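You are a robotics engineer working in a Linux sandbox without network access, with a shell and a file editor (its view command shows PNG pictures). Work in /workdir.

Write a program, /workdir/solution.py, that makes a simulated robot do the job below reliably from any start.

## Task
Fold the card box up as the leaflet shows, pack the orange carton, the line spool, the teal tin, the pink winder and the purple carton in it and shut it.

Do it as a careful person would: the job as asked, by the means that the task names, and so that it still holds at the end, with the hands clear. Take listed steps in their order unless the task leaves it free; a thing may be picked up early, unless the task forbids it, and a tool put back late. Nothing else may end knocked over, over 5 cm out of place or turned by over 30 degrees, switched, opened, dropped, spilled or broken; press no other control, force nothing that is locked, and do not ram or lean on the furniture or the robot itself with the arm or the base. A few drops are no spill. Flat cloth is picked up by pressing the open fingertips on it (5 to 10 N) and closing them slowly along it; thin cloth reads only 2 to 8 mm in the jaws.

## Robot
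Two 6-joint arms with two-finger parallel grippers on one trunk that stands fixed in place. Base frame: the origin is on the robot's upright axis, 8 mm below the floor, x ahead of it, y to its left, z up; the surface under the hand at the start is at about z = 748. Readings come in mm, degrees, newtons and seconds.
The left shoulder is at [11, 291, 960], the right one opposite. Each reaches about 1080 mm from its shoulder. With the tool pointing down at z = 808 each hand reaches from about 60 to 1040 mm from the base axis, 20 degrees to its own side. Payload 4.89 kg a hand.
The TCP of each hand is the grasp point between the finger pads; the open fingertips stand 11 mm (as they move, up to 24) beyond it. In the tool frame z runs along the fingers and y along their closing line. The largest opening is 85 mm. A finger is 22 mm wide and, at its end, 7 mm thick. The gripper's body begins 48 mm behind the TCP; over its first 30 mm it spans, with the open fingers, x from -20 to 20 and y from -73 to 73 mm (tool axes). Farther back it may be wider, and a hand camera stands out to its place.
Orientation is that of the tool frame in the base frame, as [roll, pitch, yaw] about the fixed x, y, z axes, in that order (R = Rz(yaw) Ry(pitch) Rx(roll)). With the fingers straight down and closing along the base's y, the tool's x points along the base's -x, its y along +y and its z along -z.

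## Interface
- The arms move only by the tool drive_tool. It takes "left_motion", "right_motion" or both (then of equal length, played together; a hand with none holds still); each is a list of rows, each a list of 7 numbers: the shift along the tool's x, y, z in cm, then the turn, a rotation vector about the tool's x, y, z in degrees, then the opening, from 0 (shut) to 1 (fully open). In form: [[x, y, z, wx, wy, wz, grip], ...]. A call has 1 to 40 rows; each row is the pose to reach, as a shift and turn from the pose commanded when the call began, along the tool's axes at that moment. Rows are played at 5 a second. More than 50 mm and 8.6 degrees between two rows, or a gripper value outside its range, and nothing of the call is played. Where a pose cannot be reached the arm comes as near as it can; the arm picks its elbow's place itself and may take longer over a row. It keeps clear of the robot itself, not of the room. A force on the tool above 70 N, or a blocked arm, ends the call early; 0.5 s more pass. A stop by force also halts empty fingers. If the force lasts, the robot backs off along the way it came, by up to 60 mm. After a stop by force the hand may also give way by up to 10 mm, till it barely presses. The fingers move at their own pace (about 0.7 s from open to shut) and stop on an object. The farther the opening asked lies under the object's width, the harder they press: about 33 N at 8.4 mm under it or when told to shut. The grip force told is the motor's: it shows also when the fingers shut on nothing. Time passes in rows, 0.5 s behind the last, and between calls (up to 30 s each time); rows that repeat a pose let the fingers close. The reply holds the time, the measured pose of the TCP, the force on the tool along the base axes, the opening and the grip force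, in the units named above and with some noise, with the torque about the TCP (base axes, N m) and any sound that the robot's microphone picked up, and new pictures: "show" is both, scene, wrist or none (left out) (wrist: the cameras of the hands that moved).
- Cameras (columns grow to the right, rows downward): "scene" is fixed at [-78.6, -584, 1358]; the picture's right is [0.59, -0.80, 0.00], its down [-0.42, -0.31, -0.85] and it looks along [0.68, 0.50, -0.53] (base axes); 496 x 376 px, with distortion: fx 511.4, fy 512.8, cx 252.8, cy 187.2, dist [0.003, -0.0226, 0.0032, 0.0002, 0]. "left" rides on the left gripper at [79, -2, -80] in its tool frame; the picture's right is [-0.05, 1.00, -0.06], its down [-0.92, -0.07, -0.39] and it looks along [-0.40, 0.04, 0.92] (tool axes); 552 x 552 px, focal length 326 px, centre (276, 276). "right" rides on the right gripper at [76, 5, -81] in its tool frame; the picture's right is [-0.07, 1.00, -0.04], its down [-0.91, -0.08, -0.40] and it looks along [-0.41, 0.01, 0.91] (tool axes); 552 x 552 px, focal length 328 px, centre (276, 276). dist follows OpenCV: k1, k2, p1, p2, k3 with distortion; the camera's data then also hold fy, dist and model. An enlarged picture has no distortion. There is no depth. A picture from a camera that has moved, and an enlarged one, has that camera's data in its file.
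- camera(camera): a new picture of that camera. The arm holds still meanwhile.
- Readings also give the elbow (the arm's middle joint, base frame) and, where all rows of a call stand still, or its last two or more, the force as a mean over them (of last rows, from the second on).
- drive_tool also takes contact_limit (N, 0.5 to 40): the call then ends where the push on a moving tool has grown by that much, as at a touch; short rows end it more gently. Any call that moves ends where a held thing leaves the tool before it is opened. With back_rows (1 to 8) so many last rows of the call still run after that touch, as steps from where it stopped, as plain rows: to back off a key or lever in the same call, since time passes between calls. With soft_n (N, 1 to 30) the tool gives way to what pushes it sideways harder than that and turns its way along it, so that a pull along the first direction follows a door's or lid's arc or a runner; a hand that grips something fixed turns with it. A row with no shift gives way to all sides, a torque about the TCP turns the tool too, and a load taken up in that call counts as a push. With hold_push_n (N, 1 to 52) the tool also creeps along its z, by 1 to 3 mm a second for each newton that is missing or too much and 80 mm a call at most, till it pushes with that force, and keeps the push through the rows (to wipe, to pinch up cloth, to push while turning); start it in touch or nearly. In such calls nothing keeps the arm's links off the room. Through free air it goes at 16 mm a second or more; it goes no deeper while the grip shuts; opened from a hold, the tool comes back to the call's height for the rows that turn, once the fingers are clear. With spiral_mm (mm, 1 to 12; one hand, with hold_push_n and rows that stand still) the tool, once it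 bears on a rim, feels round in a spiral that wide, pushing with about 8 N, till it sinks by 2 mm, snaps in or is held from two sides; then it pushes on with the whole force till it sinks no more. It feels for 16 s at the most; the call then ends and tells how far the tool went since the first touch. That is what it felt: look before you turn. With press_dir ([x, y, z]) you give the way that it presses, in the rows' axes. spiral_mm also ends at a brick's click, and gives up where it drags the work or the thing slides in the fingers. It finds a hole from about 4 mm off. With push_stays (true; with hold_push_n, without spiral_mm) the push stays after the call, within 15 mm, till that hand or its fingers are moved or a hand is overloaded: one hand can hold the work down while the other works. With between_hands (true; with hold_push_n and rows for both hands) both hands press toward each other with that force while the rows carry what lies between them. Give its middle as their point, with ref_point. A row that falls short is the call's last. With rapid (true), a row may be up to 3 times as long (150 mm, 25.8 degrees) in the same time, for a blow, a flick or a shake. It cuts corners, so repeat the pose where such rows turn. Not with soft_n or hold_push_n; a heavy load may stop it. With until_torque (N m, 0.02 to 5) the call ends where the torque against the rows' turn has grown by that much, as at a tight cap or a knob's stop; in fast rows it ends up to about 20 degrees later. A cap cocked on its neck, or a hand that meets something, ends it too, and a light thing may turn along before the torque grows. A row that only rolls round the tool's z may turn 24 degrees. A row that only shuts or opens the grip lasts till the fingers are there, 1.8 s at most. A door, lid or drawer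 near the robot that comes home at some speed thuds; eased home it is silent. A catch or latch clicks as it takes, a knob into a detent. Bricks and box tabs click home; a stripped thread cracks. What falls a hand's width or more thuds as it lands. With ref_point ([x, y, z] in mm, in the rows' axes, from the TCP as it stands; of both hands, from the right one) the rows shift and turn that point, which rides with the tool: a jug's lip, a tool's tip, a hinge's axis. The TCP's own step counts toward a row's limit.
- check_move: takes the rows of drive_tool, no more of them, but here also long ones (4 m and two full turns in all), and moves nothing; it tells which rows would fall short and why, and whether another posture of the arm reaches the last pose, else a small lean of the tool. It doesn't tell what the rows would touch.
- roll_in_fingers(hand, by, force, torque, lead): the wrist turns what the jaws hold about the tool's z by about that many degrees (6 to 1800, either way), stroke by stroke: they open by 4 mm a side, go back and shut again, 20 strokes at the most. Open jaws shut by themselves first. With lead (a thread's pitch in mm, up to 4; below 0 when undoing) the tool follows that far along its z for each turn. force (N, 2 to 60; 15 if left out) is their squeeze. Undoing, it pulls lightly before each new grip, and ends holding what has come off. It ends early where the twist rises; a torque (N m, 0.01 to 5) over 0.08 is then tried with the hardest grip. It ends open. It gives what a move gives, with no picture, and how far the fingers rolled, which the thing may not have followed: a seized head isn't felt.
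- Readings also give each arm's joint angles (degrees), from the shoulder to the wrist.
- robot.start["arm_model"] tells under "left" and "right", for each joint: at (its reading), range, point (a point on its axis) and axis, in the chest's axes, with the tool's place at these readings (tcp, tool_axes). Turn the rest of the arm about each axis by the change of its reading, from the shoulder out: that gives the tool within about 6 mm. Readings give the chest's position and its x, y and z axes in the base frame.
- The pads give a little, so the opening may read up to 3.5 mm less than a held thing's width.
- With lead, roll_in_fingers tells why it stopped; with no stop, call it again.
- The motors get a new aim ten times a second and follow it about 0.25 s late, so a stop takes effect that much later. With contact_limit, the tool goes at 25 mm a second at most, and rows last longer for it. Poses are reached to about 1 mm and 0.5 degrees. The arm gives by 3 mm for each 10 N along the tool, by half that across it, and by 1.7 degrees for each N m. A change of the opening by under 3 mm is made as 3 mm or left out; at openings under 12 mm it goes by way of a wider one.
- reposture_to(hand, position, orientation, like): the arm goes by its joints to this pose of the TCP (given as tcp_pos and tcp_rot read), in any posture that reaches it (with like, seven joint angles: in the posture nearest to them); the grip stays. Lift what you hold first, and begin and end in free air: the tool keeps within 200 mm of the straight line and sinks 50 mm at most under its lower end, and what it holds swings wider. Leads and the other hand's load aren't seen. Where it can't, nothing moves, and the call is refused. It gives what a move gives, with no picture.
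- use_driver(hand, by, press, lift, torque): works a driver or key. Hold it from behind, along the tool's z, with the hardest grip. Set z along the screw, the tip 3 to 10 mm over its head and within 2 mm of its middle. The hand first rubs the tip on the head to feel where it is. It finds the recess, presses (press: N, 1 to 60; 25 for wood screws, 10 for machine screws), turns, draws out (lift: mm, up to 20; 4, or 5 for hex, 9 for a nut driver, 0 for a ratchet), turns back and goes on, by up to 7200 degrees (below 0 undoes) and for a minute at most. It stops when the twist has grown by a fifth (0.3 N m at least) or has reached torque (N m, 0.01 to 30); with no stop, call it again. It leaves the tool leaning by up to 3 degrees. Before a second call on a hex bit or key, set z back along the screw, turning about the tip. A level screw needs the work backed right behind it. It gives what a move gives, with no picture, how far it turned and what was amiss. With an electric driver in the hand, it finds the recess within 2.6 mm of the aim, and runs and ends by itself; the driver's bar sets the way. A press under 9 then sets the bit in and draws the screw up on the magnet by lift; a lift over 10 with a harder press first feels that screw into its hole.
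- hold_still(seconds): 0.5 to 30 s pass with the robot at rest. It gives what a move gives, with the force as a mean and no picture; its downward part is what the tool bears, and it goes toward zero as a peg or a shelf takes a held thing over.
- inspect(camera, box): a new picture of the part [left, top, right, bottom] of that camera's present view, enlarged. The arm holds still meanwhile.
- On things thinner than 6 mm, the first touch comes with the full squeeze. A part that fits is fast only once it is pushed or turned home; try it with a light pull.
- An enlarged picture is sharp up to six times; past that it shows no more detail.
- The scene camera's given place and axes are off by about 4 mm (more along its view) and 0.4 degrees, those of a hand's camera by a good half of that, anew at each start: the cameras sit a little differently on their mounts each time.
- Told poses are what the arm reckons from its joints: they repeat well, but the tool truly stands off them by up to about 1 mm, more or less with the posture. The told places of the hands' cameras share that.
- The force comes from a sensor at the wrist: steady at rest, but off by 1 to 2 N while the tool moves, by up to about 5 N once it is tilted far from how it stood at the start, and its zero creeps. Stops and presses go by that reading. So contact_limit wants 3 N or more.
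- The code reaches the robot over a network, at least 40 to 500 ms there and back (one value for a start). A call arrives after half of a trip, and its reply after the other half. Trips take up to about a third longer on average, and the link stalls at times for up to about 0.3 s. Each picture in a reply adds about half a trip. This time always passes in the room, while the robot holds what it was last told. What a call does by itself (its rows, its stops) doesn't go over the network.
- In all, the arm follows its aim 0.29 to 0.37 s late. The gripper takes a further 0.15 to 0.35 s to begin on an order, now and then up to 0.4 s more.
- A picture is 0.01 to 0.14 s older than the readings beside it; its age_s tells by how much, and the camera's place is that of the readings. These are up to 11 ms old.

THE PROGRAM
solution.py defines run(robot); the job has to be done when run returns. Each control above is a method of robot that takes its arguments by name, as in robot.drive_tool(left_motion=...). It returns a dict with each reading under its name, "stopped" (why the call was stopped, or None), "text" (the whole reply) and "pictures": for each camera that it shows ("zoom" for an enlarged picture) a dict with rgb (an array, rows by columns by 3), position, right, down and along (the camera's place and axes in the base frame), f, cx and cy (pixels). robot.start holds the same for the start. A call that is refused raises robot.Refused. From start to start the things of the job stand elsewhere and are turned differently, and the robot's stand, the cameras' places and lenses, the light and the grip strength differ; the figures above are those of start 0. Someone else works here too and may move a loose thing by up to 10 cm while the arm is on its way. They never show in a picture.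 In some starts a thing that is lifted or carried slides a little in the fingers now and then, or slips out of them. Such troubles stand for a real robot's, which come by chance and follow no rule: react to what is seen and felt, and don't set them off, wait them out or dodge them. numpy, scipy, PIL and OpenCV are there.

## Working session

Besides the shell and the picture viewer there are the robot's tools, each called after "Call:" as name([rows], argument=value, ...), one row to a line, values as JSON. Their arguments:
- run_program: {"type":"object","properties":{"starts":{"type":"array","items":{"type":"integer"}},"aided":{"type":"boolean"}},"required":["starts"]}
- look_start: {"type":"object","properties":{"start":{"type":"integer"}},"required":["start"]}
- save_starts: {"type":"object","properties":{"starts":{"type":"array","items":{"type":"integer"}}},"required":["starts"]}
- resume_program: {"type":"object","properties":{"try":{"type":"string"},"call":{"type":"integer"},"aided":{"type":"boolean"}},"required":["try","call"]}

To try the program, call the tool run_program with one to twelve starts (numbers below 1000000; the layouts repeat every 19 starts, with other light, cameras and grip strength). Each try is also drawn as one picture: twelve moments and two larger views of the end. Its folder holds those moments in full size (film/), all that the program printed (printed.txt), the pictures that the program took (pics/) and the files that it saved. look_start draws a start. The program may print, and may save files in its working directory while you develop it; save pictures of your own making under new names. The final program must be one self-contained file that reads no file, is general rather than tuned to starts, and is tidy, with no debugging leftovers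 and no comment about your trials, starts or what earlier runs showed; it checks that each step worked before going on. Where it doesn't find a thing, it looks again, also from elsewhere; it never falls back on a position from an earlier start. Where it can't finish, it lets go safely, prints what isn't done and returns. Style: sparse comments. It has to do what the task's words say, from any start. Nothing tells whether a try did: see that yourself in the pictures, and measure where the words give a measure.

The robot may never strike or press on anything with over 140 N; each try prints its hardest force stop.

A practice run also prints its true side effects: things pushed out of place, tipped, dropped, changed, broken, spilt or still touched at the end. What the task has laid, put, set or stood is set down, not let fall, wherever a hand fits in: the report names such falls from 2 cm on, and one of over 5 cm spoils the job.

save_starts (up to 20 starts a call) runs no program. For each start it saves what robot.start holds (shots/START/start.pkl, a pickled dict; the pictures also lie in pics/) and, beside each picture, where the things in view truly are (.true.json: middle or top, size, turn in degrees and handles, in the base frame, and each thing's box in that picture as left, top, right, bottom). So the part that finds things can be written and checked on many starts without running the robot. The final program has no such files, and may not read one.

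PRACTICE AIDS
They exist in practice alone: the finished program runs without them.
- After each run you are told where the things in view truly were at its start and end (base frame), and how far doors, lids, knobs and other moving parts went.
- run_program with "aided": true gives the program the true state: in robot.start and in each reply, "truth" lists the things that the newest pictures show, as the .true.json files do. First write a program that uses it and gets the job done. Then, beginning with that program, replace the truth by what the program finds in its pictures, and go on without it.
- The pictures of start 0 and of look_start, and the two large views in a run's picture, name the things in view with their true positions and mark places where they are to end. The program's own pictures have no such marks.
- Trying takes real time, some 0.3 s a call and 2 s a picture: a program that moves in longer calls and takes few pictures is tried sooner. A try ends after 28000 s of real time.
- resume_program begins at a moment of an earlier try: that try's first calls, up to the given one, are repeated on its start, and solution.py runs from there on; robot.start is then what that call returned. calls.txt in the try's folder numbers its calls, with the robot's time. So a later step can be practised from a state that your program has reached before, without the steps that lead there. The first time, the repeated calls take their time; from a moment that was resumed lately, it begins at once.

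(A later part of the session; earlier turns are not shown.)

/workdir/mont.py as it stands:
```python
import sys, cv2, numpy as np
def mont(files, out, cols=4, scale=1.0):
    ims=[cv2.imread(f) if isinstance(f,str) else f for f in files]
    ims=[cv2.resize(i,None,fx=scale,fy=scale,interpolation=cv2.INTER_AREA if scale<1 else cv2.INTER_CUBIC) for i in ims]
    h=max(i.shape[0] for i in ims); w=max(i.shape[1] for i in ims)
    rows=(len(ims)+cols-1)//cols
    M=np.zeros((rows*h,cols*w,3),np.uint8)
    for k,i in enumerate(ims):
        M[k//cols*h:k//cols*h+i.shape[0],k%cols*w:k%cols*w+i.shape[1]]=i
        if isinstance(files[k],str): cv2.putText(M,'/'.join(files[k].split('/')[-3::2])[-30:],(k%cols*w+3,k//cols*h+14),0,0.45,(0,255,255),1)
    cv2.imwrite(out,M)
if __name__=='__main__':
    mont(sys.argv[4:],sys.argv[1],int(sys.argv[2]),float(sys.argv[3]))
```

```bash
cd /workdir && for i in 019 025 026; do echo == $i; sed -n '/^def run/,$p' runs/${i}_start5/solution.py | cut -c1-200; done; echo; cat runs/019_start5/log.txt | cut -c1-200; cat runs/024_start5/log.txt | cut -c1-200
```

```text
== 019
def run(robot):
    robot=Spy(robot)
    A = Arms(robot)
    B = Frame([691,-50,730.3],-75)
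    A.cmd["left"]=B.tip([0,20,3+11*sin(30)-.48*40],tool(90,30,90),50)
    rep(A,B,"start")
    A.lift("left",45)
    hold(A,B,"left",(0,42),90,25,90,w=50,force=25)
    roll(A,B,-56.8)
    look(robot,"end")
== 025
def run(robot):
    robot=Spy(robot)
    A = Arms(robot)
    B = Frame([695,-48,730.3],-74.3)
    A.go(left=B.tip([-60,30,80],tool(180,25,180),60))
    R=tool(-90)
    A.go(right=[B.tip([0,-56,60],R),B.tip([0,-56,46],R)])
    A.go(right=B.tip([0,-56,31],R),step=4,wait=5,show="wrist"); rep(A,B,"seat")
    A.go(right=B.tip([0,-56,70],R),step=15,show="wrist"); rep(A,B,"seated")
    A.go(right=[B.tip([140,0,70],tool(0)),B.tip([140,150,60],tool(0))])
    hold(A,B,"left",(-15,5),180,25,180,w=60,force=35)
    def wing(a,N=7,T=2.5,out=0,rho=95):
        R=tool(0)
        return B.tip([128+out-.4*N,59+rho*cos(a)-.4*T*sin(a),rho*sin(a)+.33*T*cos(a)*min(1,a/10)],R)
    A.go(right=B.tip([136,154,6],tool(0)),step=30)
    A.go(right=[wing(0,0,0,7),wing(0,0,0,3),wing(0)],step=3); rep(A,B,"push")
    for lo,hi in ((0,20),(20,55),(55,93)):
        A.go(right=[wing(a) for a in np.linspace(lo,hi,8)[1:]],step=8,show="wrist"); rep(A,B,"a%d"%hi)
    A.go(right=[wing(a,T=0) for a in np.linspace(93,45,6)[1:]],step=20)
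    A.go(right=[wing(45,out=15),B.tip([130,110,150],tool(0,20,0),30)],step=20,show="wrist"); rep(A,B,"free")
    R=tool(0,20,0)
    def on(a,up=0): return B.tip([35,59+98*cos(a)-(7+up+22*sin(a))*sin(a),98*sin(a)+(7+up+22*sin(a))*cos(a)],R,30)
    A.go(right=[B.tip([35,85,130],R,30)]+[on(a) for a in range(55,-1,-11)],step=15,show="wrist"); rep(A,B,"laid")
    A.go(right=on(0,-19),step=5); rep(A,B,"held")
    release(A,"left",70); look(robot,"rocked")
    A.go(left=[B.tip([-150,60,110],tool(180))])
    overfold(A,B,"left",Crease(B,(-87,158),180,30),165,2)
== 026
def run(robot):
    robot=Spy(robot)
    A = Arms(robot)
    B = Frame([695,-48,730.3],-74.3)
    W=Frame([0,0,730.3],0)
    A.go(left=W.tip([560,280,170],tool(150),0))
    R=tool(180)
    A.go(right=[B.tip([0,-56,70],R,30),B.tip([0,-56,12],R,30)],step=25)
    g=[0,-56,12]
    A.go(right=B.tip(g,R,0),wait=4); rep(A,B,"pinch")
    B2=Frame([770,-40,730.3],90)
    c0,c1=B.point([0,85,0]),B2.point([0,85,0])
    path=[]
    for t in np.linspace(0,1,22):
        yaw=B.yaw+(B2.yaw-B.yaw)*t
        path.append(Frame(c0+(c1-c0)*t-rz(yaw)@vec(0,85,0)+35*Z,yaw).tip(g,R,0))
    A.go(right=path,step=20)
    B=B2
    A.go(right=B.tip(g,R,0),step=8)
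    A.go(right=B.tip(g,R,30),wait=3)
    A.go(right=B.tip([0,-56,80],R,30),show="wrist"); rep(A,B,"turned")
    A.go(right=[B.tip([-91.5,-20,90],tool(90),30)],left=B.tip([120,150,90],tool(0),30))
    hold(A,B,"left",(35,152),0,20,0,force=42)
    A.go(right=[B.tip([-91.5,-10,60],swung(-1,0,-30,30)[1],30),B.tip(*swung(-1,0,-30,30))],step=15)
    A.go(right=B.tip(*swung(-1,0,-30,0)),wait=4); rep(A,B,"pinch")
    for lo,hi in ((0,30),(30,60),(60,91),(91,50)):
        A.go(right=[B.tip(*swung(-1,a,min(a-30,45),0)) for a in np.linspace(lo,hi,7)[1:]],show="wrist"); rep(A,B,"a%d"%hi)
    A.go(right=B.tip(*swung(-1,50,20,30)),wait=3)
    p,R,w=A.cmd["right"]
    A.go(right=(p+45*vec(*(B.R@vec(0,sin(50),cos(50)))),R,w),step=20,show="wrist"); rep(A,B,"free")
    A.go(right=[B.tip([-120,180,100],tool(90)),B.tip([-45,250,80],tool(90))])
    overfold(A,B,"right",Crease(B,(-35,205.3),90,28.7),100,1)
    A.go(right=[B.tip([-130,220,70],tool(150))])
    overfold(A,B,"right",Crease(B,(-87,158),180,30),168,3)
    A.go(right=[B.tip([-130,158,80],tool(180,20,180))])
    hold(A,B,"right",(-35,152),180,20,180,force=42)
    release(A,"left",70)
    A.go(left=[B.tip([130,158,70],tool(0,10,0))])
    overfold(A,B,"left",Crease(B,(87,158),0,30),168,3)
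    look(robot,"end")

0 start L tip[0.5,24.2,7.5] F[-3.2,-0.3,33.5] w56 R tip[-0.0,-122.3,75.0] F[1.2,0.4,-0.7] w0 box[-1,4,2] -75 tilt0 FW=47 IW=6 LBE=85 LFE=85 LS=88 RBE=83 RS=86 WT=25
   !1 stopped in row 1 (left hand): the held thing left the tool; the commanded pose is now the measured one
4 hold L tip[1.1,41.4,7.0] F[-2.9,-6.7,24.9] w53 R tip[-0.1,-122.1,74.8] F[0.7,0.6,-0.8] w0
6 r0 L tip[1.3,42.2,6.8] F[-2.9,-5.3,23.7] w53 R tip[-0.3,-54.9,54.2] F[0.3,-1.4,0.3] w34 box[-1,4,2] -75 tilt0 FW=86 IW=8 LBE=85 LFE=89 LS=88 RBE=83 RFE=89 RS=86 WT=37
7 r52 L tip[1.3,42.4,6.8] F[-2.3,-5.1,23.4] w53 R tip[-0.1,-47.1,48.0] F[1.8,-1.3,3.6] w34 box[-1,5,2] -75 tilt0 FW=90 IW=12 LBE=85 LFE=90 LS=88 RBE=83 RFE=90 RS=86 WT=50
8 r42 L tip[1.3,42.5,6.8] F[-2.3,-4.7,23.4] w53 R tip[-0.2,-44.3,41.3] F[0.4,-1.1,4.5] w34 box[-1,5,2] -75 tilt0 FW=90 IW=15 LBE=85 LFE=90 LS=88 RBE=83 RFE=90 RS=87 WT=69
9 r32 L tip[1.3,42.6,6.8] F[-2.7,-4.6,23.3] w53 R tip[-0.4,-43.2,35.2] F[0.7,-0.2,5.4] w34 box[-1,5,2] -75 tilt0 FW=90 IW=15 LBE=85 LFE=90 LS=88 RBE=83 RFE=90 RS=88 WT=88
10 r22 L tip[1.3,42.6,6.8] F[-2.7,-4.2,23.3] w53 R tip[-0.3,-42.1,26.6] F[1.7,1.4,7.8] w36 box[-1,5,2] -75 tilt0 FW=90 IW=21 LBE=85 LFE=90 LS=90 RBE=83 RFE=90 RS=90 WT=98
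11 r12 L tip[1.3,42.6,6.7] F[-2.9,-4.6,23.5] w53 R tip[-0.4,-41.2,17.1] F[1.7,2.9,7.2] w38 box[-1,5,2] -75 tilt0 FW=90 IW=42 LBE=85 LFE=90 LS=90 RBE=83 RFE=90 RS=90 WT=98
12 w26 L tip[1.4,42.6,6.7] F[-2.9,-4.6,23.4] w53 R tip[-0.7,-45.1,14.7] F[0.6,2.4,4.3] w26 box[-1,5,2] -75 tilt0 FW=90 IW=49 LBE=85 LFE=89 LS=90 RBE=83 RFE=89 RS=90 WT=97
13 w18 L tip[1.4,42.4,6.7] F[-2.7,-5.4,23.8] w53 R tip[-0.5,-46.7,13.6] F[0.4,9.9,0.9] w21 box[0,5,2] -75 tilt0 FW=88 IW=58 LBE=85 LFE=89 LS=90 RBE=83 RFE=89 RS=90 WT=97
14 w12 L tip[1.8,41.3,6.7] F[-2.8,-8.7,24.6] w53 R tip[-0.0,-48.0,14.4] F[1.2,16.0,-0.6] w20 box[0,3,2] -75 tilt0 FW=88 IW=60 LBE=85 LFE=89 LS=90 RBE=83 RFE=89 RS=90 WT=96
15 w6 L tip[1.8,40.9,6.7] F[-3.0,-9.6,24.8] w53 R tip[-0.0,-48.3,14.4] F[1.1,14.2,-0.4] w20 box[0,3,2] -75 tilt0 FW=88 IW=61 LBE=85 LFE=89 LS=90 RBE=83 RFE=89 RS=90 WT=95
16 open L tip[1.8,40.9,6.8] F[-2.6,-9.0,24.4] w53 R tip[-0.6,-50.9,13.8] F[0.2,8.0,2.0] w26 box[0,3,2] -75 tilt0 FW=88 IW=60 LBE=85 LFE=89 LS=90 RBE=83 RFE=89 RS=90 WT=96
17 out L tip[1.8,41.0,6.7] F[-2.7,-8.0,23.2] w53 R tip[-0.4,-53.8,70.2] F[0.3,-0.3,-0.1] w24 box[0,3,2] -75 tilt0 FW=52 IW=33 LBE=85 LFE=87 LS=90 RBE=83 RFE=87 RS=90 WT=56
    end FW=52 IW=34 LBE=85 LFE=87 LS=90 RFE=87 RS=90 WT=57
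1 corner L tip[0.4,24.2,7.5] F[-2.6,-0.3,33.4] w56 R tip[0.2,-56.9,43.3] F[1.3,-3.2,4.4] w0 box[-1,4,2] -75 tilt0 FW=90 IW=6 LBE=85 LFE=90 LS=88 RBE=83 RFE=90 RS=86 WT=35
2 press L tip[0.4,24.2,7.5] F[-2.3,0.6,32.4] w56 R tip[0.0,-54.0,40.8] F[1.5,-6.6,22.7] w0 box[-1,4,2] -75 tilt0 FW=90 IW=7 LBE=85 LFE=91 LS=88 RBE=83 RFE=90 RS=86 WT=52
3 lifted L tip[-0.5,22.7,40.5] F[-0.7,-1.9,-1.0] w76 R tip[0.0,-53.6,40.6] F[1.2,-6.5,23.3] w0
5 above L tip[-1.0,-21.4,76.9] F[-0.6,-1.3,0.1] w0 R tip[0.2,-53.3,40.8] F[1.4,-5.7,23.6] w0 box[-1,5,2] -75 tilt0 FW=91 IW=6 LBE=85 LFE=102 LS=87 RBE=83 RFE=101 RS=86 WT=53
6 f70 L tip[-0.2,-9.6,29.7] F[-1.3,-2.5,6.3] w0 R tip[0.2,-52.9,40.2] F[1.1,-3.8,22.3] w0 box[-1,5,2] -75 tilt0 FW=91 IW=33 LBE=85 LFE=101 LS=87 RBE=83 RS=87 WT=73
7 f30 L tip[-0.1,-20.4,10.9] F[0.4,4.3,1.3] w0 R tip[0.3,-53.2,39.9] F[1.2,-3.9,22.3] w0 box[-1,5,2] -75 tilt0 FW=90 IW=48 LBE=85 LFE=92 LS=90 RBE=83 RS=90 WT=96
8 y13 L tip[-0.9,-27.0,12.5] F[-0.6,11.2,0.5] w0 R tip[0.1,-54.1,39.7] F[1.5,-7.0,23.3] w0 box[-1,5,2] -75 tilt0 FW=89 IW=58 LBE=85 LFE=89 LS=90 RBE=83 RS=90 WT=96
9 y8 L tip[-1.0,-28.5,12.6] F[-0.6,19.6,-0.5] w0 R tip[0.3,-55.1,39.7] F[1.8,-10.8,23.8] w0 box[-1,4,2] -75 tilt0 FW=88 IW=60 LBE=85 LFE=89 LS=90 RBE=83 RS=90 WT=96
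10 y3 L tip[-1.4,-30.9,13.2] F[0.1,25.3,-0.2] w0 R tip[-0.2,-56.8,39.7] F[1.4,-16.2,23.7] w0 box[-1,2,2] -75 tilt0 FW=88 IW=64 LBE=85 LFE=89 LS=90 RBE=83 RS=90 WT=94
11 y-2 L tip[-1.4,-37.7,13.4] F[-0.4,19.4,0.3] w0 R tip[-0.3,-56.3,39.9] F[1.1,-14.2,24.0] w0 box[-1,2,2] -75 tilt0 FW=89 IW=105 LBE=85 LFE=89 LS=90 RS=90 WT=69
12 y-6 L tip[-1.4,-40.4,12.6] F[-0.5,23.9,-0.9] w0 R tip[0.0,-56.2,39.9] F[0.8,-15.0,25.1] w0 box[0,2,2] -75 tilt0 FW=90 IW=104 LBE=85 LFE=89 LS=90 RFE=89 RS=90 WT=76
13 y-10 L tip[-1.8,-42.7,12.9] F[0.6,29.8,-0.2] w0 R tip[-0.6,-58.7,39.8] F[0.7,-21.8,25.3] w0 box[-1,-1,2] -74 tilt0 FW=90 IW=103 LBE=85 LFE=90 LS=90 RFE=90 RS=90 WT=77
14 y-14 L tip[-1.8,-44.8,13.3] F[-1.0,33.7,-0.5] w0 R tip[-0.6,-60.7,39.8] F[0.6,-27.6,26.3] w0 box[-2,-3,2] -74 tilt0 FW=90 IW=102 LBE=85 LFE=89 LS=90 RFE=89 RS=90 WT=78
   !15 heard: click, click
15 down L tip[-1.5,-44.9,11.5] F[-3.0,20.7,10.4] w0 R tip[-0.6,-60.7,39.8] F[1.3,-26.5,25.3] w0 box[-2,-3,2] -74 tilt0 FW=90 IW=100 LBE=85 LFE=90 LS=90 RFE=90 RS=90 WT=79
16 off L tip[-0.5,-5.5,46.8] F[-0.6,-1.7,-1.0] w0 R tip[-0.3,-54.9,40.0] F[0.7,-9.5,23.5] w0 box[-1,3,2] -74 tilt0 FW=90 IW=98 LBE=85 LFE=91 RBE=83 RFE=91 RS=90 WT=80
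18 end L tip[-0.3,-5.3,46.3] F[-0.5,-2.2,-0.2] w0 R tip[0.1,-53.0,68.4] F[1.6,0.1,-0.8] w0 box[-1,4,2] -74 tilt0 FW=89 IW=98 LBE=85 LFE=89 RBE=83 RFE=89 RS=90 WT=80
```

```bash
cd /workdir && python3 mont.py v/a.png 3 0.6 runs/004_start0/pics/0{06,07,11,12,16,17}_zoom.png; cat runs/026_start5/log.txt | cut -c1-200; cat runs/030_start5/log.txt | cut -c1-200
```

```text
3 pinch L tip[-351.7,-41.8,169.1] F[-0.2,-0.8,-0.1] w0 R tip[-0.1,-55.9,11.3] F[0.5,0.4,0.3] w10
7 turned L tip[319.3,210.3,169.0] F[0.3,0.8,0.0] w0 R tip[0.4,-56.1,80.1] F[-0.6,-0.3,-0.3] w30 box[1,-1,2] 90 tilt0 FW=89 IW=92 LBE=85 LFE=89 LS=90 RBE=83 RFE=89 RS=90 WT=86
10 hold L tip[34.5,150.5,5.3] F[2.7,7.6,41.2] w34 R tip[-91.1,-19.7,91.4] F[-0.5,-0.4,0.3] w30
12 pinch L tip[34.5,150.6,5.2] F[3.6,7.6,41.8] w34 R tip[-90.5,14.5,12.8] F[-0.6,0.1,0.4] w3
13 a30 L tip[34.6,150.6,5.3] F[4.1,7.7,41.8] w34 R tip[-90.5,24.3,36.3] F[-1.0,-7.0,1.4] w3 box[1,6,33] 90 tilt27 BW=18 IW=92 LBE=85 LFE=89 LS=90 LID=7 RBE=83 WT=86
14 a60 L tip[34.6,150.7,5.3] F[3.6,7.5,41.8] w34 R tip[-90.5,44.1,49.0] F[-0.4,-8.8,2.0] w3 box[1,26,56] 90 tilt57 BW=49 IW=92 LBE=86 LFE=89 LS=90 LID=7 RBE=86 WT=86
15 a91 L tip[34.5,150.7,5.3] F[3.5,7.4,41.7] w34 R tip[-90.7,69.0,48.8] F[-1.1,-8.0,2.3] w3 box[1,55,65] 90 tilt87 BW=80 LBE=88 LFE=89 LS=90 LID=6 RBE=88 RS=90
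16 a50 L tip[34.4,150.7,5.2] F[3.8,8.1,42.3] w34 R tip[-90.6,40.4,43.1] F[-1.0,1.5,0.9] w3 box[1,20,47] 90 tilt50 BW=49 IW=92 LBE=86 LFE=89 LS=90 RBE=86 WT=86
18 free L tip[34.5,150.7,5.3] F[3.5,7.1,41.3] w34 R tip[-90.8,73.7,71.7] F[-1.1,-0.3,-0.7] w30 box[1,9,35] 90 tilt34 BW=34 LBE=85 LFE=89 LS=90 RBE=84 WT=86
21 push L tip[34.4,150.3,5.2] F[2.9,5.7,41.1] w34 R tip[-34.5,243.8,0.1] F[-1.8,17.4,6.4] w0
22 lifted L tip[34.1,149.0,5.2] F[1.8,4.0,39.5] w34 R tip[-35.8,228.6,23.5] F[-5.0,16.8,11.7] w0
24 over L tip[34.1,148.9,5.2] F[1.8,4.5,40.0] w34 R tip[-34.4,213.8,18.8] F[-1.1,5.5,1.1] w0 box[5,5,35] 92 tilt34 BW=34 IW=92 LBE=85 LF=81 RBE=84 RS=90 WT=86
26 set L tip[34.1,148.9,5.2] F[1.8,4.3,39.9] w34 R tip[-34.4,239.1,54.9] F[-0.9,-0.5,-0.6] w0 box[5,5,35] 92 tilt34 BW=34 IW=92 LBE=85 LF=43 RBE=84 RS=90 WT=86
29 push L tip[34.1,148.9,5.2] F[2.5,4.5,40.0] w34 R tip[-127.5,157.3,-0.2] F[-17.4,0.3,2.1] w0
30 lifted L tip[34.1,149.0,5.2] F[2.6,4.2,39.4] w34 R tip[-110.1,157.8,27.5] F[-12.8,5.6,15.3] w0
32 over L tip[34.2,148.9,5.2] F[-0.0,4.5,40.1] w34 R tip[-76.0,156.9,8.8] F[-3.3,-0.2,2.7] w0 box[5,5,35] 92 tilt34 BW=34 LBE=85 LLW=163 LS=90 LF=43 RBE=84 RS=90 WT=86
34 set L tip[34.1,148.9,5.1] F[2.6,4.3,40.4] w34 R tip[-122.0,157.7,54.8] F[-0.7,0.1,-0.7] w0 box[5,5,35] 92 tilt34 BW=34 LBE=85 LLW=94 LS=90 LF=43 RBE=84 RS=90 WT=86
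37 hold L tip[34.1,149.1,5.1] F[2.1,3.5,39.0] w34 R tip[-34.2,150.2,5.7] F[-2.4,5.3,42.4] w34
41 push L tip[128.1,158.0,-0.3] F[18.9,3.8,4.1] w0 R tip[-34.2,149.4,5.6] F[-0.8,5.1,44.1] w34
42 lifted L tip[108.6,158.2,20.7] F[5.3,1.4,1.3] w0 R tip[-34.3,149.4,5.6] F[-0.8,5.7,44.1] w34
44 over L tip[77.2,157.7,8.9] F[2.5,0.6,2.4] w0 R tip[-34.4,149.2,5.7] F[-2.4,5.7,44.4] w34 box[5,5,35] 92 tilt34 BW=34 LBE=85 LLW=94 LS=90 LF=43 RBE=84 RLW=162 RS=90 WT=86
46 set L tip[122.0,157.7,54.3] F[0.4,1.1,-0.1] w0 R tip[-34.4,149.1,5.7] F[-2.8,5.7,43.8] w34 box[5,5,35] 92 tilt34 BW=34 LBE=85 LLW=94 LS=90 LF=43 RBE=84 RLW=94 RS=90 WT=86
    end BW=34 LBE=85 LLW=95 LS=90 LF=43 RBE=84 RLW=94 RS=90 WT=87
2 flap L tip[40.8,204.2,17.3] F[1.9,5.1,2.0] w0 R tip[-36.6,155.1,5.6] F[-2.3,5.4,43.7] w34 box[-1,9,35] 92 tilt34 BW=34 FW=89 LBE=85 LLW=94 LS=90 LF=124 RBE=84 RLW=94 RS=90 WT=86
3 flap L tip[41.0,246.6,66.8] F[0.7,0.4,-0.5] w0 R tip[-36.6,155.1,5.7] F[-2.3,5.3,43.5] w34 box[-1,9,35] 92 tilt34 BW=34 IW=92 LBE=85 LLW=94 LS=90 LF=66 RBE=84 RLW=94 RS=90 WT=86
14 held L tip[-0.0,-59.5,38.7] F[5.7,-2.5,17.5] w0 R tip[0.1,224.3,50.7] F[-0.1,1.3,1.0] w0
15 up L tip[-0.3,-59.6,38.6] F[4.5,-2.0,17.1] w0 R tip[0.2,69.6,128.4] F[-0.0,2.7,0.5] w0 box[-1,0,2] -180 tilt0 BW=84 FW=89 IW=92 LLW=94 LS=90 LID=7 LF=65 RBE=89 RLW=94 RS=89 WT=86
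16 lid30 L tip[-0.5,-59.6,38.6] F[2.3,-2.1,17.0] w0 R tip[0.1,30.3,103.8] F[-0.1,2.8,2.0] w0 box[-1,0,2] -180 tilt0 BW=90 FW=89 IW=92 LLW=94 LS=90 LID=28 LF=65 RBE=90 RLW=94 RS=89 WT=86
17 lid55 L tip[-0.5,-59.5,38.5] F[2.6,-2.3,17.3] w0 R tip[0.5,14.9,74.9] F[-0.9,1.7,2.9] w0 box[-2,0,2] -180 tilt0 BW=90 FW=89 IW=92 LBE=90 LLW=94 LID=52 LF=65 RBE=90 RLW=94 RS=89 WT=86
18 back L tip[-0.6,-59.6,38.5] F[2.4,-2.9,17.4] w0 R tip[0.2,93.1,99.9] F[-0.4,1.6,-0.2] w0 box[-2,0,2] -180 tilt0 BW=59 FW=89 IW=92 LLW=94 LS=90 LID=27 LF=65 RBE=87 RLW=94 RS=89 WT=86
21 corner L tip[-0.6,-59.7,38.4] F[0.9,-2.2,16.2] w0 R tip[-0.2,57.9,41.0] F[5.4,6.1,20.6] w0 box[-2,0,2] -180 tilt0 BW=90 FW=89 IW=92 LBE=91 LLW=94 LID=58 LF=65 RBE=91 RLW=94 RS=89 WT=86
22 above L tip[0.8,-37.9,123.3] F[1.2,-1.0,0.2] w0 R tip[-0.7,57.5,40.9] F[5.7,6.0,21.2] w0 box[-2,0,2] -180 tilt0 BW=90 IW=92 LBE=93 LLW=94 LS=90 LID=58 LF=65 RBE=92 RLW=94 RS=89 WT=86
23 arc L tip[0.9,-69.2,70.2] F[0.9,-0.1,1.3] w0 R tip[-0.8,57.1,41.0] F[4.2,4.7,21.2] w0 box[-2,-1,2] -180 tilt0 BW=90 FW=89 IW=92 LBE=93 LLW=94 LID=62 LF=68 RBE=92 RLW=94 RS=89 WT=86
24 bent L tip[0.7,-57.4,64.7] F[2.4,-3.4,1.4] w0 R tip[-1.0,57.0,40.9] F[3.1,4.3,20.5] w0 box[-3,-1,2] -180 tilt0 BW=90 FW=89 IW=92 LBE=92 LLW=94 LID=60 LF=98 RBE=91 RLW=94 RS=89 WT=86
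25 enter L tip[0.7,-56.4,52.5] F[0.0,-3.2,1.3] w0 R tip[-1.2,56.9,40.8] F[2.9,3.3,20.6] w0 box[-3,-1,2] -180 tilt0 BW=90 FW=89 IW=92 LBE=90 LLW=94 LID=66 LF=105 RBE=90 RLW=94 RS=89 WT=86
26 in L tip[0.8,-57.5,40.3] F[5.1,-2.1,10.4] w0 R tip[-1.4,56.8,40.7] F[1.3,2.4,19.6] w0 box[-3,-1,2] -180 tilt0 BW=90 FW=89 IW=92 LBE=90 LLW=94 LID=72 LF=105 RBE=90 RLW=94 RS=89 WT=86
28 pin L tip[-1.3,-65.8,40.2] F[0.4,-27.7,9.0] w0 R tip[-2.4,9.5,73.3] F[7.8,32.9,38.8] w0 box[-6,-10,2] -179 tilt0 BW=91 FW=89 IW=92 LBE=110 LLW=94 LID=48 LF=73 RBE=110 RLW=94 RS=89 WT=86
29 off L tip[0.5,-91.0,58.0] F[0.9,-1.2,-0.1] w0 R tip[-0.8,-0.0,55.9] F[-0.9,2.9,3.6] w0 box[-4,-11,2] -179 tilt0 BW=90 FW=89 IW=92 LBE=90 LLW=94 LID=75 LF=-12 RBE=90 RLW=94 RS=89 WT=86
30 shut L tip[0.6,-91.3,57.5] F[1.0,-3.3,0.0] w0 R tip[-0.6,-2.1,45.9] F[1.6,4.8,9.0] w0 box[-4,-11,2] -179 tilt0 BW=90 FW=89 IW=92 LBE=90 LLW=94 LID=89 LF=-47 RBE=90 RLW=94 RS=89 WT=86
31 free L tip[0.3,-90.9,57.9] F[1.0,-0.8,0.0] w0 R tip[0.6,-2.0,70.7] F[-0.2,1.9,0.3] w0 box[-3,-25,2] -179 tilt0 BW=78 FW=89 IW=92 LBE=88 LLW=94 LID=67 LF=-7 RBE=88 RLW=94 RS=89 WT=86
33 home L tip[0.2,-141.8,67.8] F[0.8,-2.8,0.0] w0 R tip[-0.6,-51.5,49.1] F[0.3,0.6,12.9] w0 box[-3,-71,2] -180 tilt0 BW=86 FW=89 IW=92 LBE=89 LLW=91 LID=88 LF=-54 RBE=89 RLW=91 RS=90 WT=86
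34 free L tip[0.1,-140.9,68.5] F[0.9,-0.5,0.3] w0 R tip[-0.3,100.2,110.2] F[-0.1,0.9,0.2] w0 box[-3,-80,2] 180 tilt0 BW=52 FW=89 IW=92 LLW=91 LS=90 LID=49 LF=-7 RBE=86 RLW=91 RS=90 WT=86
    end BW=52 FW=89 IW=92 LLW=91 LS=90 LID=49 LF=-7 RBE=86 RLW=91 RS=90 WT=87
    end BW=52 FW=89 IW=92 LBE=87 LLW=91 LS=90 LID=49 LF=-7 RBE=86 RLW=91 RS=90 WT=87
```

View /workdir/v/a.png

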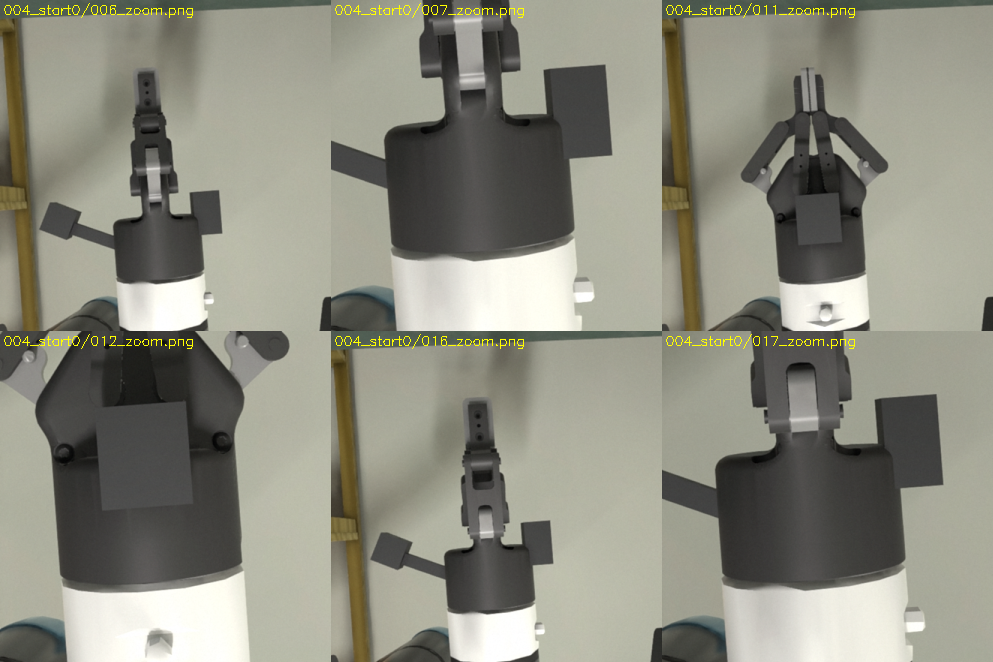

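```bash
cd /workdir && python3 mont.py v/a.png 5 0.4 runs/002_start0/pics/0{02,03,04,05,07,08,09,10}_zoom.png runs/003_start0/pics/0{02,03,04,05,06,07,08}_zoom.png; sed -n '/^def run/,$p' runs/018_start5/solution.py | cut -c1-200;  sed -n '/^def run/,$p' runs/017_start5/solution.py | cut -c1-200; sed -n '/^def run/,$p' runs/016_start5/solution.py | cut -c1-200; cat runs/018_start5/log.txt | cut -c1-190
```

```text
def run(robot):
    robot=Spy(robot)
    A = Arms(robot)
    B = Frame([691,-50,730.3],-75)
    A.go(right=B.tip([100,-140,80],tool(-45)))
    A.cmd["left"]=Frame([688,-49,730.3],-75).tip([-35,0,3+11*sin(20)-.48*40],tool(180,20,180),0)
    p,R,w=A.cmd["left"]; A.go(left=(p+80*Z,R,w))
    hold(A,B,"left",(0,20),90,30,90,w=50)
    y0=front(A,B)
    p,R,w=A.cmd["left"]; A.go(left=(p+40*Z,R,w))
    hold(A,B,"left",(0,70),90,30,90,w=50,force=25)
    roll(A,B,y0)
def run(robot):
    robot=Spy(robot)
    A = Arms(robot)
    B = Frame([688,-49,730.3],-75)
    A.go(left=B.tip([-150,0,120],tool(180)), right=B.tip([150,0,120],tool(0)))
    hold(A,B,"left",(-35,0),180,20,180); side(A,B,1,8); unhold(A,B,-1)
    hold(A,B,"right",(35,0),0,20,0); side(A,B,-1,20); ear(A,B,-1,1); ear(A,B,-1,-1); look(robot,"ears"); upright(A,B,-1); A.go(left=B.tip([-150,0,80],tool(180))); unhold(A,B,1)
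    hold(A,B,"left",(-35,0),180,20,180,w=0); ear(A,B,1,1); ear(A,B,1,-1); look(robot,"ears"); upright(A,B,1)
    A.go(right=B.tip([100,-140,80],tool(-45)))
    h="right"; x=20
    C0=Crease(B,(-45,-100),-90,43.5)
    crack(A,B,h,C0,60,19,5); look(robot,"cracked")
    C=Crease(B,(x,C0.p[1]+41),-90,81.5); log(C.p)
    A.go(right=[C.at(90,20,10),C.at(86,4.5,10)],step=12)
    A.go(right=[C.scoop(a,78-3*t,10+25*t,6+6*t) for t in np.linspace(0,1,8) for a in [7+28*t]],step=5)
    A.go(right=[C.face(a,68,35) for a in range(40,101,10)],step=7,show="wrist"); rep(A,B,"up")
def run(robot):
    robot=Spy(robot)
    A = Arms(robot)
    B = Frame([687,-49,730.3],-75)
    A.go(left=B.tip([-150,0,120],tool(180)), right=B.tip([150,0,120],tool(0)))
    hold(A,B,"left",(-35,0),180,20,180); side(A,B,1); unhold(A,B,-1)
    hold(A,B,"right",(35,0),0,20,0); side(A,B,-1); ear(A,B,-1,1); ear(A,B,-1,-1); A.go(left=B.tip([-150,0,80],tool(180))); unhold(A,B,1)
    hold(A,B,"left",(-35,0),180,20,180,force=20); ear(A,B,1,1); ear(A,B,1,-1); look(robot,"ears")
    A.go(right=B.tip([100,-140,80],tool(-45)))
    p,R,w=A.cmd["left"]; A.go(left=(p+70*Z,R,w))
    hold(A,B,"left",(0,40),90,25,90)
    h="right"; x=0
    crack(A,B,h,Crease(B,(x,-100),-90,40.5),60,19,5); look(robot,"cracked")
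    C=Crease(B,(x,-59),-90,81.5)
    A.go(right=[C.at(90,20,10),C.at(86,4.5,10)],step=12)
    A.go(right=[C.scoop(a,78-3*t,10+25*t,6+6*t) for t in np.linspace(0,1,8) for a in [7+28*t]],step=5,show="wrist"); rep(A,B,"under")
    for a in (60,75,90):
        A.go(right=[C.face(a-20,66,35),C.face(a-10,68,35),C.face(a,69,35)][a>60:],step=7,show="wrist"); rep(A,B,"a%d"%a)
    for a in (20,40,60,80,100,115):
        A.go(right=[C.at(-30*sin(b)+1.5*cos(b),40.5+30*cos(b)+1.5*sin(b),35-b*.3) for b in (a-10,a)],step=5,show="both"); rep(A,B,"b%d"%a)
4 hold L tip[0.3,19.8,7.6] F[-2.9,-9.5,35.8] w55 R tip[100.4,-140.8,79.3] F[0.2,0.1,0.5] w0
6 push L tip[0.3,20.8,7.6] F[-2.1,-6.9,34.9] w55 R tip[0.3,-149.5,-0.2] F[0.7,-13.2,4.5] w0
7 lifted L tip[0.2,24.2,7.4] F[-2.5,0.3,33.3] w55 R tip[0.1,-134.0,30.4] F[1.3,-14.7,7.3] w0
    cracked IW=5 LBE=85 LFE=85 LS=89 RBE=84 RS=92 WT=10
[  0.         -56.75797242   0.        ]
11 up L tip[0.3,24.3,7.4] F[-2.7,-0.4,33.8] w56 R tip[0.4,-56.0,64.6] F[1.9,-1.5,-0.2] w0 box[-1,4,2] -75 tilt0 FW=82 IW=11 LBE=85 LFE=88 LS=88 RBE=83 RFE=88 RS=86 WT=22
12 over L tip[0.4,24.2,7.4] F[-2.4,-0.2,33.4] w56 R tip[0.3,-33.2,49.7] F[1.6,-1.0,8.7] w0 box[-1,4,2] -75 tilt0 FW=90 IW=15 LBE=85 LFE=90 LS=88 RBE=83 RFE=90 RS=86 WT=54
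13 free L tip[0.4,24.2,7.4] F[-3.2,-0.3,33.5] w56 R tip[-0.2,-122.5,75.0] F[1.2,0.4,-0.7] w0 box[-1,4,2] -75 tilt0 FW=47 IW=6 LBE=85 LFE=85 LS=88 RBE=83 RFE=83 RS=86 WT=25
   !14 stopped in row 1 (left hand): the held thing left the tool; the commanded pose is now the measured one
   !15 left hand out of reach, approached as far as the arm can: row 2 (row 2: joint 3 at its end (1 is at the shoulder); short by 21.0 mm and 0.0 degrees)
16 hold L tip[-1.3,53.0,38.0] F[-0.7,-1.6,-0.9] w50 R tip[0.0,-121.7,74.0] F[0.8,-0.3,-0.6] w0
18 r0 L tip[-1.3,52.9,38.1] F[-0.6,-1.9,-0.5] w50 R tip[-0.7,-54.3,54.8] F[1.2,-0.1,-0.2] w34 box[1,58,2] -75 tilt0 FW=49 IW=6 LBE=85 LFE=85 LS=88 RBE=83 RFE=83 RS=86 WT=26
19 r52 L tip[-1.3,52.9,38.1] F[-0.6,-1.9,-0.3] w50 R tip[-0.1,-47.1,48.1] F[0.4,-1.6,2.0] w34 box[0,83,2] -75 tilt0 FW=35 IW=5 LBE=85 LFE=85 LS=88 RBE=83 RFE=80 RS=86 WT=26
20 r42 L tip[-1.3,53.0,38.0] F[-0.7,-1.9,-0.3] w50 R tip[-0.2,-44.3,39.5] F[0.4,-0.1,-0.3] w34 box[-6,103,2] -72 tilt0 FW=35 IW=5 LBE=85 LFE=85 LS=88 RBE=83 RFE=80 RS=86 WT=22
21 r32 L tip[-1.3,52.9,38.0] F[-0.4,-2.0,-0.4] w50 R tip[-0.5,-43.6,32.7] F[0.1,0.1,-0.3] w34 box[-6,103,2] -72 tilt0 FW=35 IW=5 LBE=85 LFE=85 LS=88 RBE=83 RFE=80 RS=86 WT=22
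22 r22 L tip[-1.3,52.9,38.0] F[-0.5,-1.9,-0.4] w50 R tip[-0.6,-43.1,22.8] F[0.6,-0.2,0.0] w34 box[-6,103,2] -72 tilt0 FW=35 IW=5 LBE=85 LFE=85 LS=88 RBE=83 RFE=80 RS=86 WT=22
23 r12 L tip[-1.3,52.9,38.1] F[-0.4,-2.0,-0.5] w50 R tip[-0.6,-43.1,13.1] F[0.6,-1.1,1.6] w34 box[-10,112,2] -70 tilt0 FW=28 IW=5 LBE=85 LFE=85 LS=88 RBE=83 RFE=80 RS=86 WT=23
24 w26 L tip[-1.3,52.9,38.0] F[-0.6,-2.0,-0.2] w50 R tip[-0.2,-45.5,12.3] F[0.4,-0.3,0.0] w26 box[-10,112,2] -70 tilt0 FW=35 IW=5 LBE=85 LFE=85 LS=88 RBE=83 RFE=80 RS=86 WT=22
25 w18 L tip[-1.3,52.9,38.1] F[-0.4,-2.1,-0.5] w50 R tip[-0.3,-50.1,12.9] F[0.4,-0.0,0.0] w18 box[-10,112,2] -70 tilt0 FW=35 IW=5 LBE=85 LFE=85 LS=88 RBE=83 RFE=80 RS=86 WT=22
26 w12 L tip[-1.3,52.9,38.0] F[-0.6,-2.4,-0.3] w50 R tip[-0.9,-53.1,12.6] F[0.3,-0.1,0.2] w12 box[-10,112,2] -70 tilt0 FW=35 IW=5 LBE=85 LFE=85 LS=88 RBE=83 RFE=80 RS=86 WT=22
27 w6 L tip[-1.3,52.9,38.0] F[-0.6,-1.9,-0.8] w50 R tip[-0.9,-53.1,12.7] F[0.4,0.6,0.3] w6 box[-10,112,2] -70 tilt0 FW=35 IW=5 LBE=85 LFE=85 LS=88 RBE=83 RFE=80 RS=86 WT=22
28 open L tip[-1.3,52.9,38.0] F[-0.4,-2.1,-0.5] w50 R tip[0.1,-53.4,13.0] F[0.3,0.6,0.0] w24 box[-10,112,2] -70 tilt0 FW=35 IW=5 LBE=85 LFE=85 LS=88 RBE=83 RFE=80 RS=86 WT=22
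29 out L tip[-1.2,53.0,37.9] F[-0.6,-1.9,-0.4] w50 R tip[0.0,-53.6,71.2] F[0.4,-0.0,-0.3] w24 box[-10,112,2] -70 tilt0 FW=35 IW=5 LBE=85 LFE=85 LS=88 RBE=83 RFE=80 RS=86 WT=22
```

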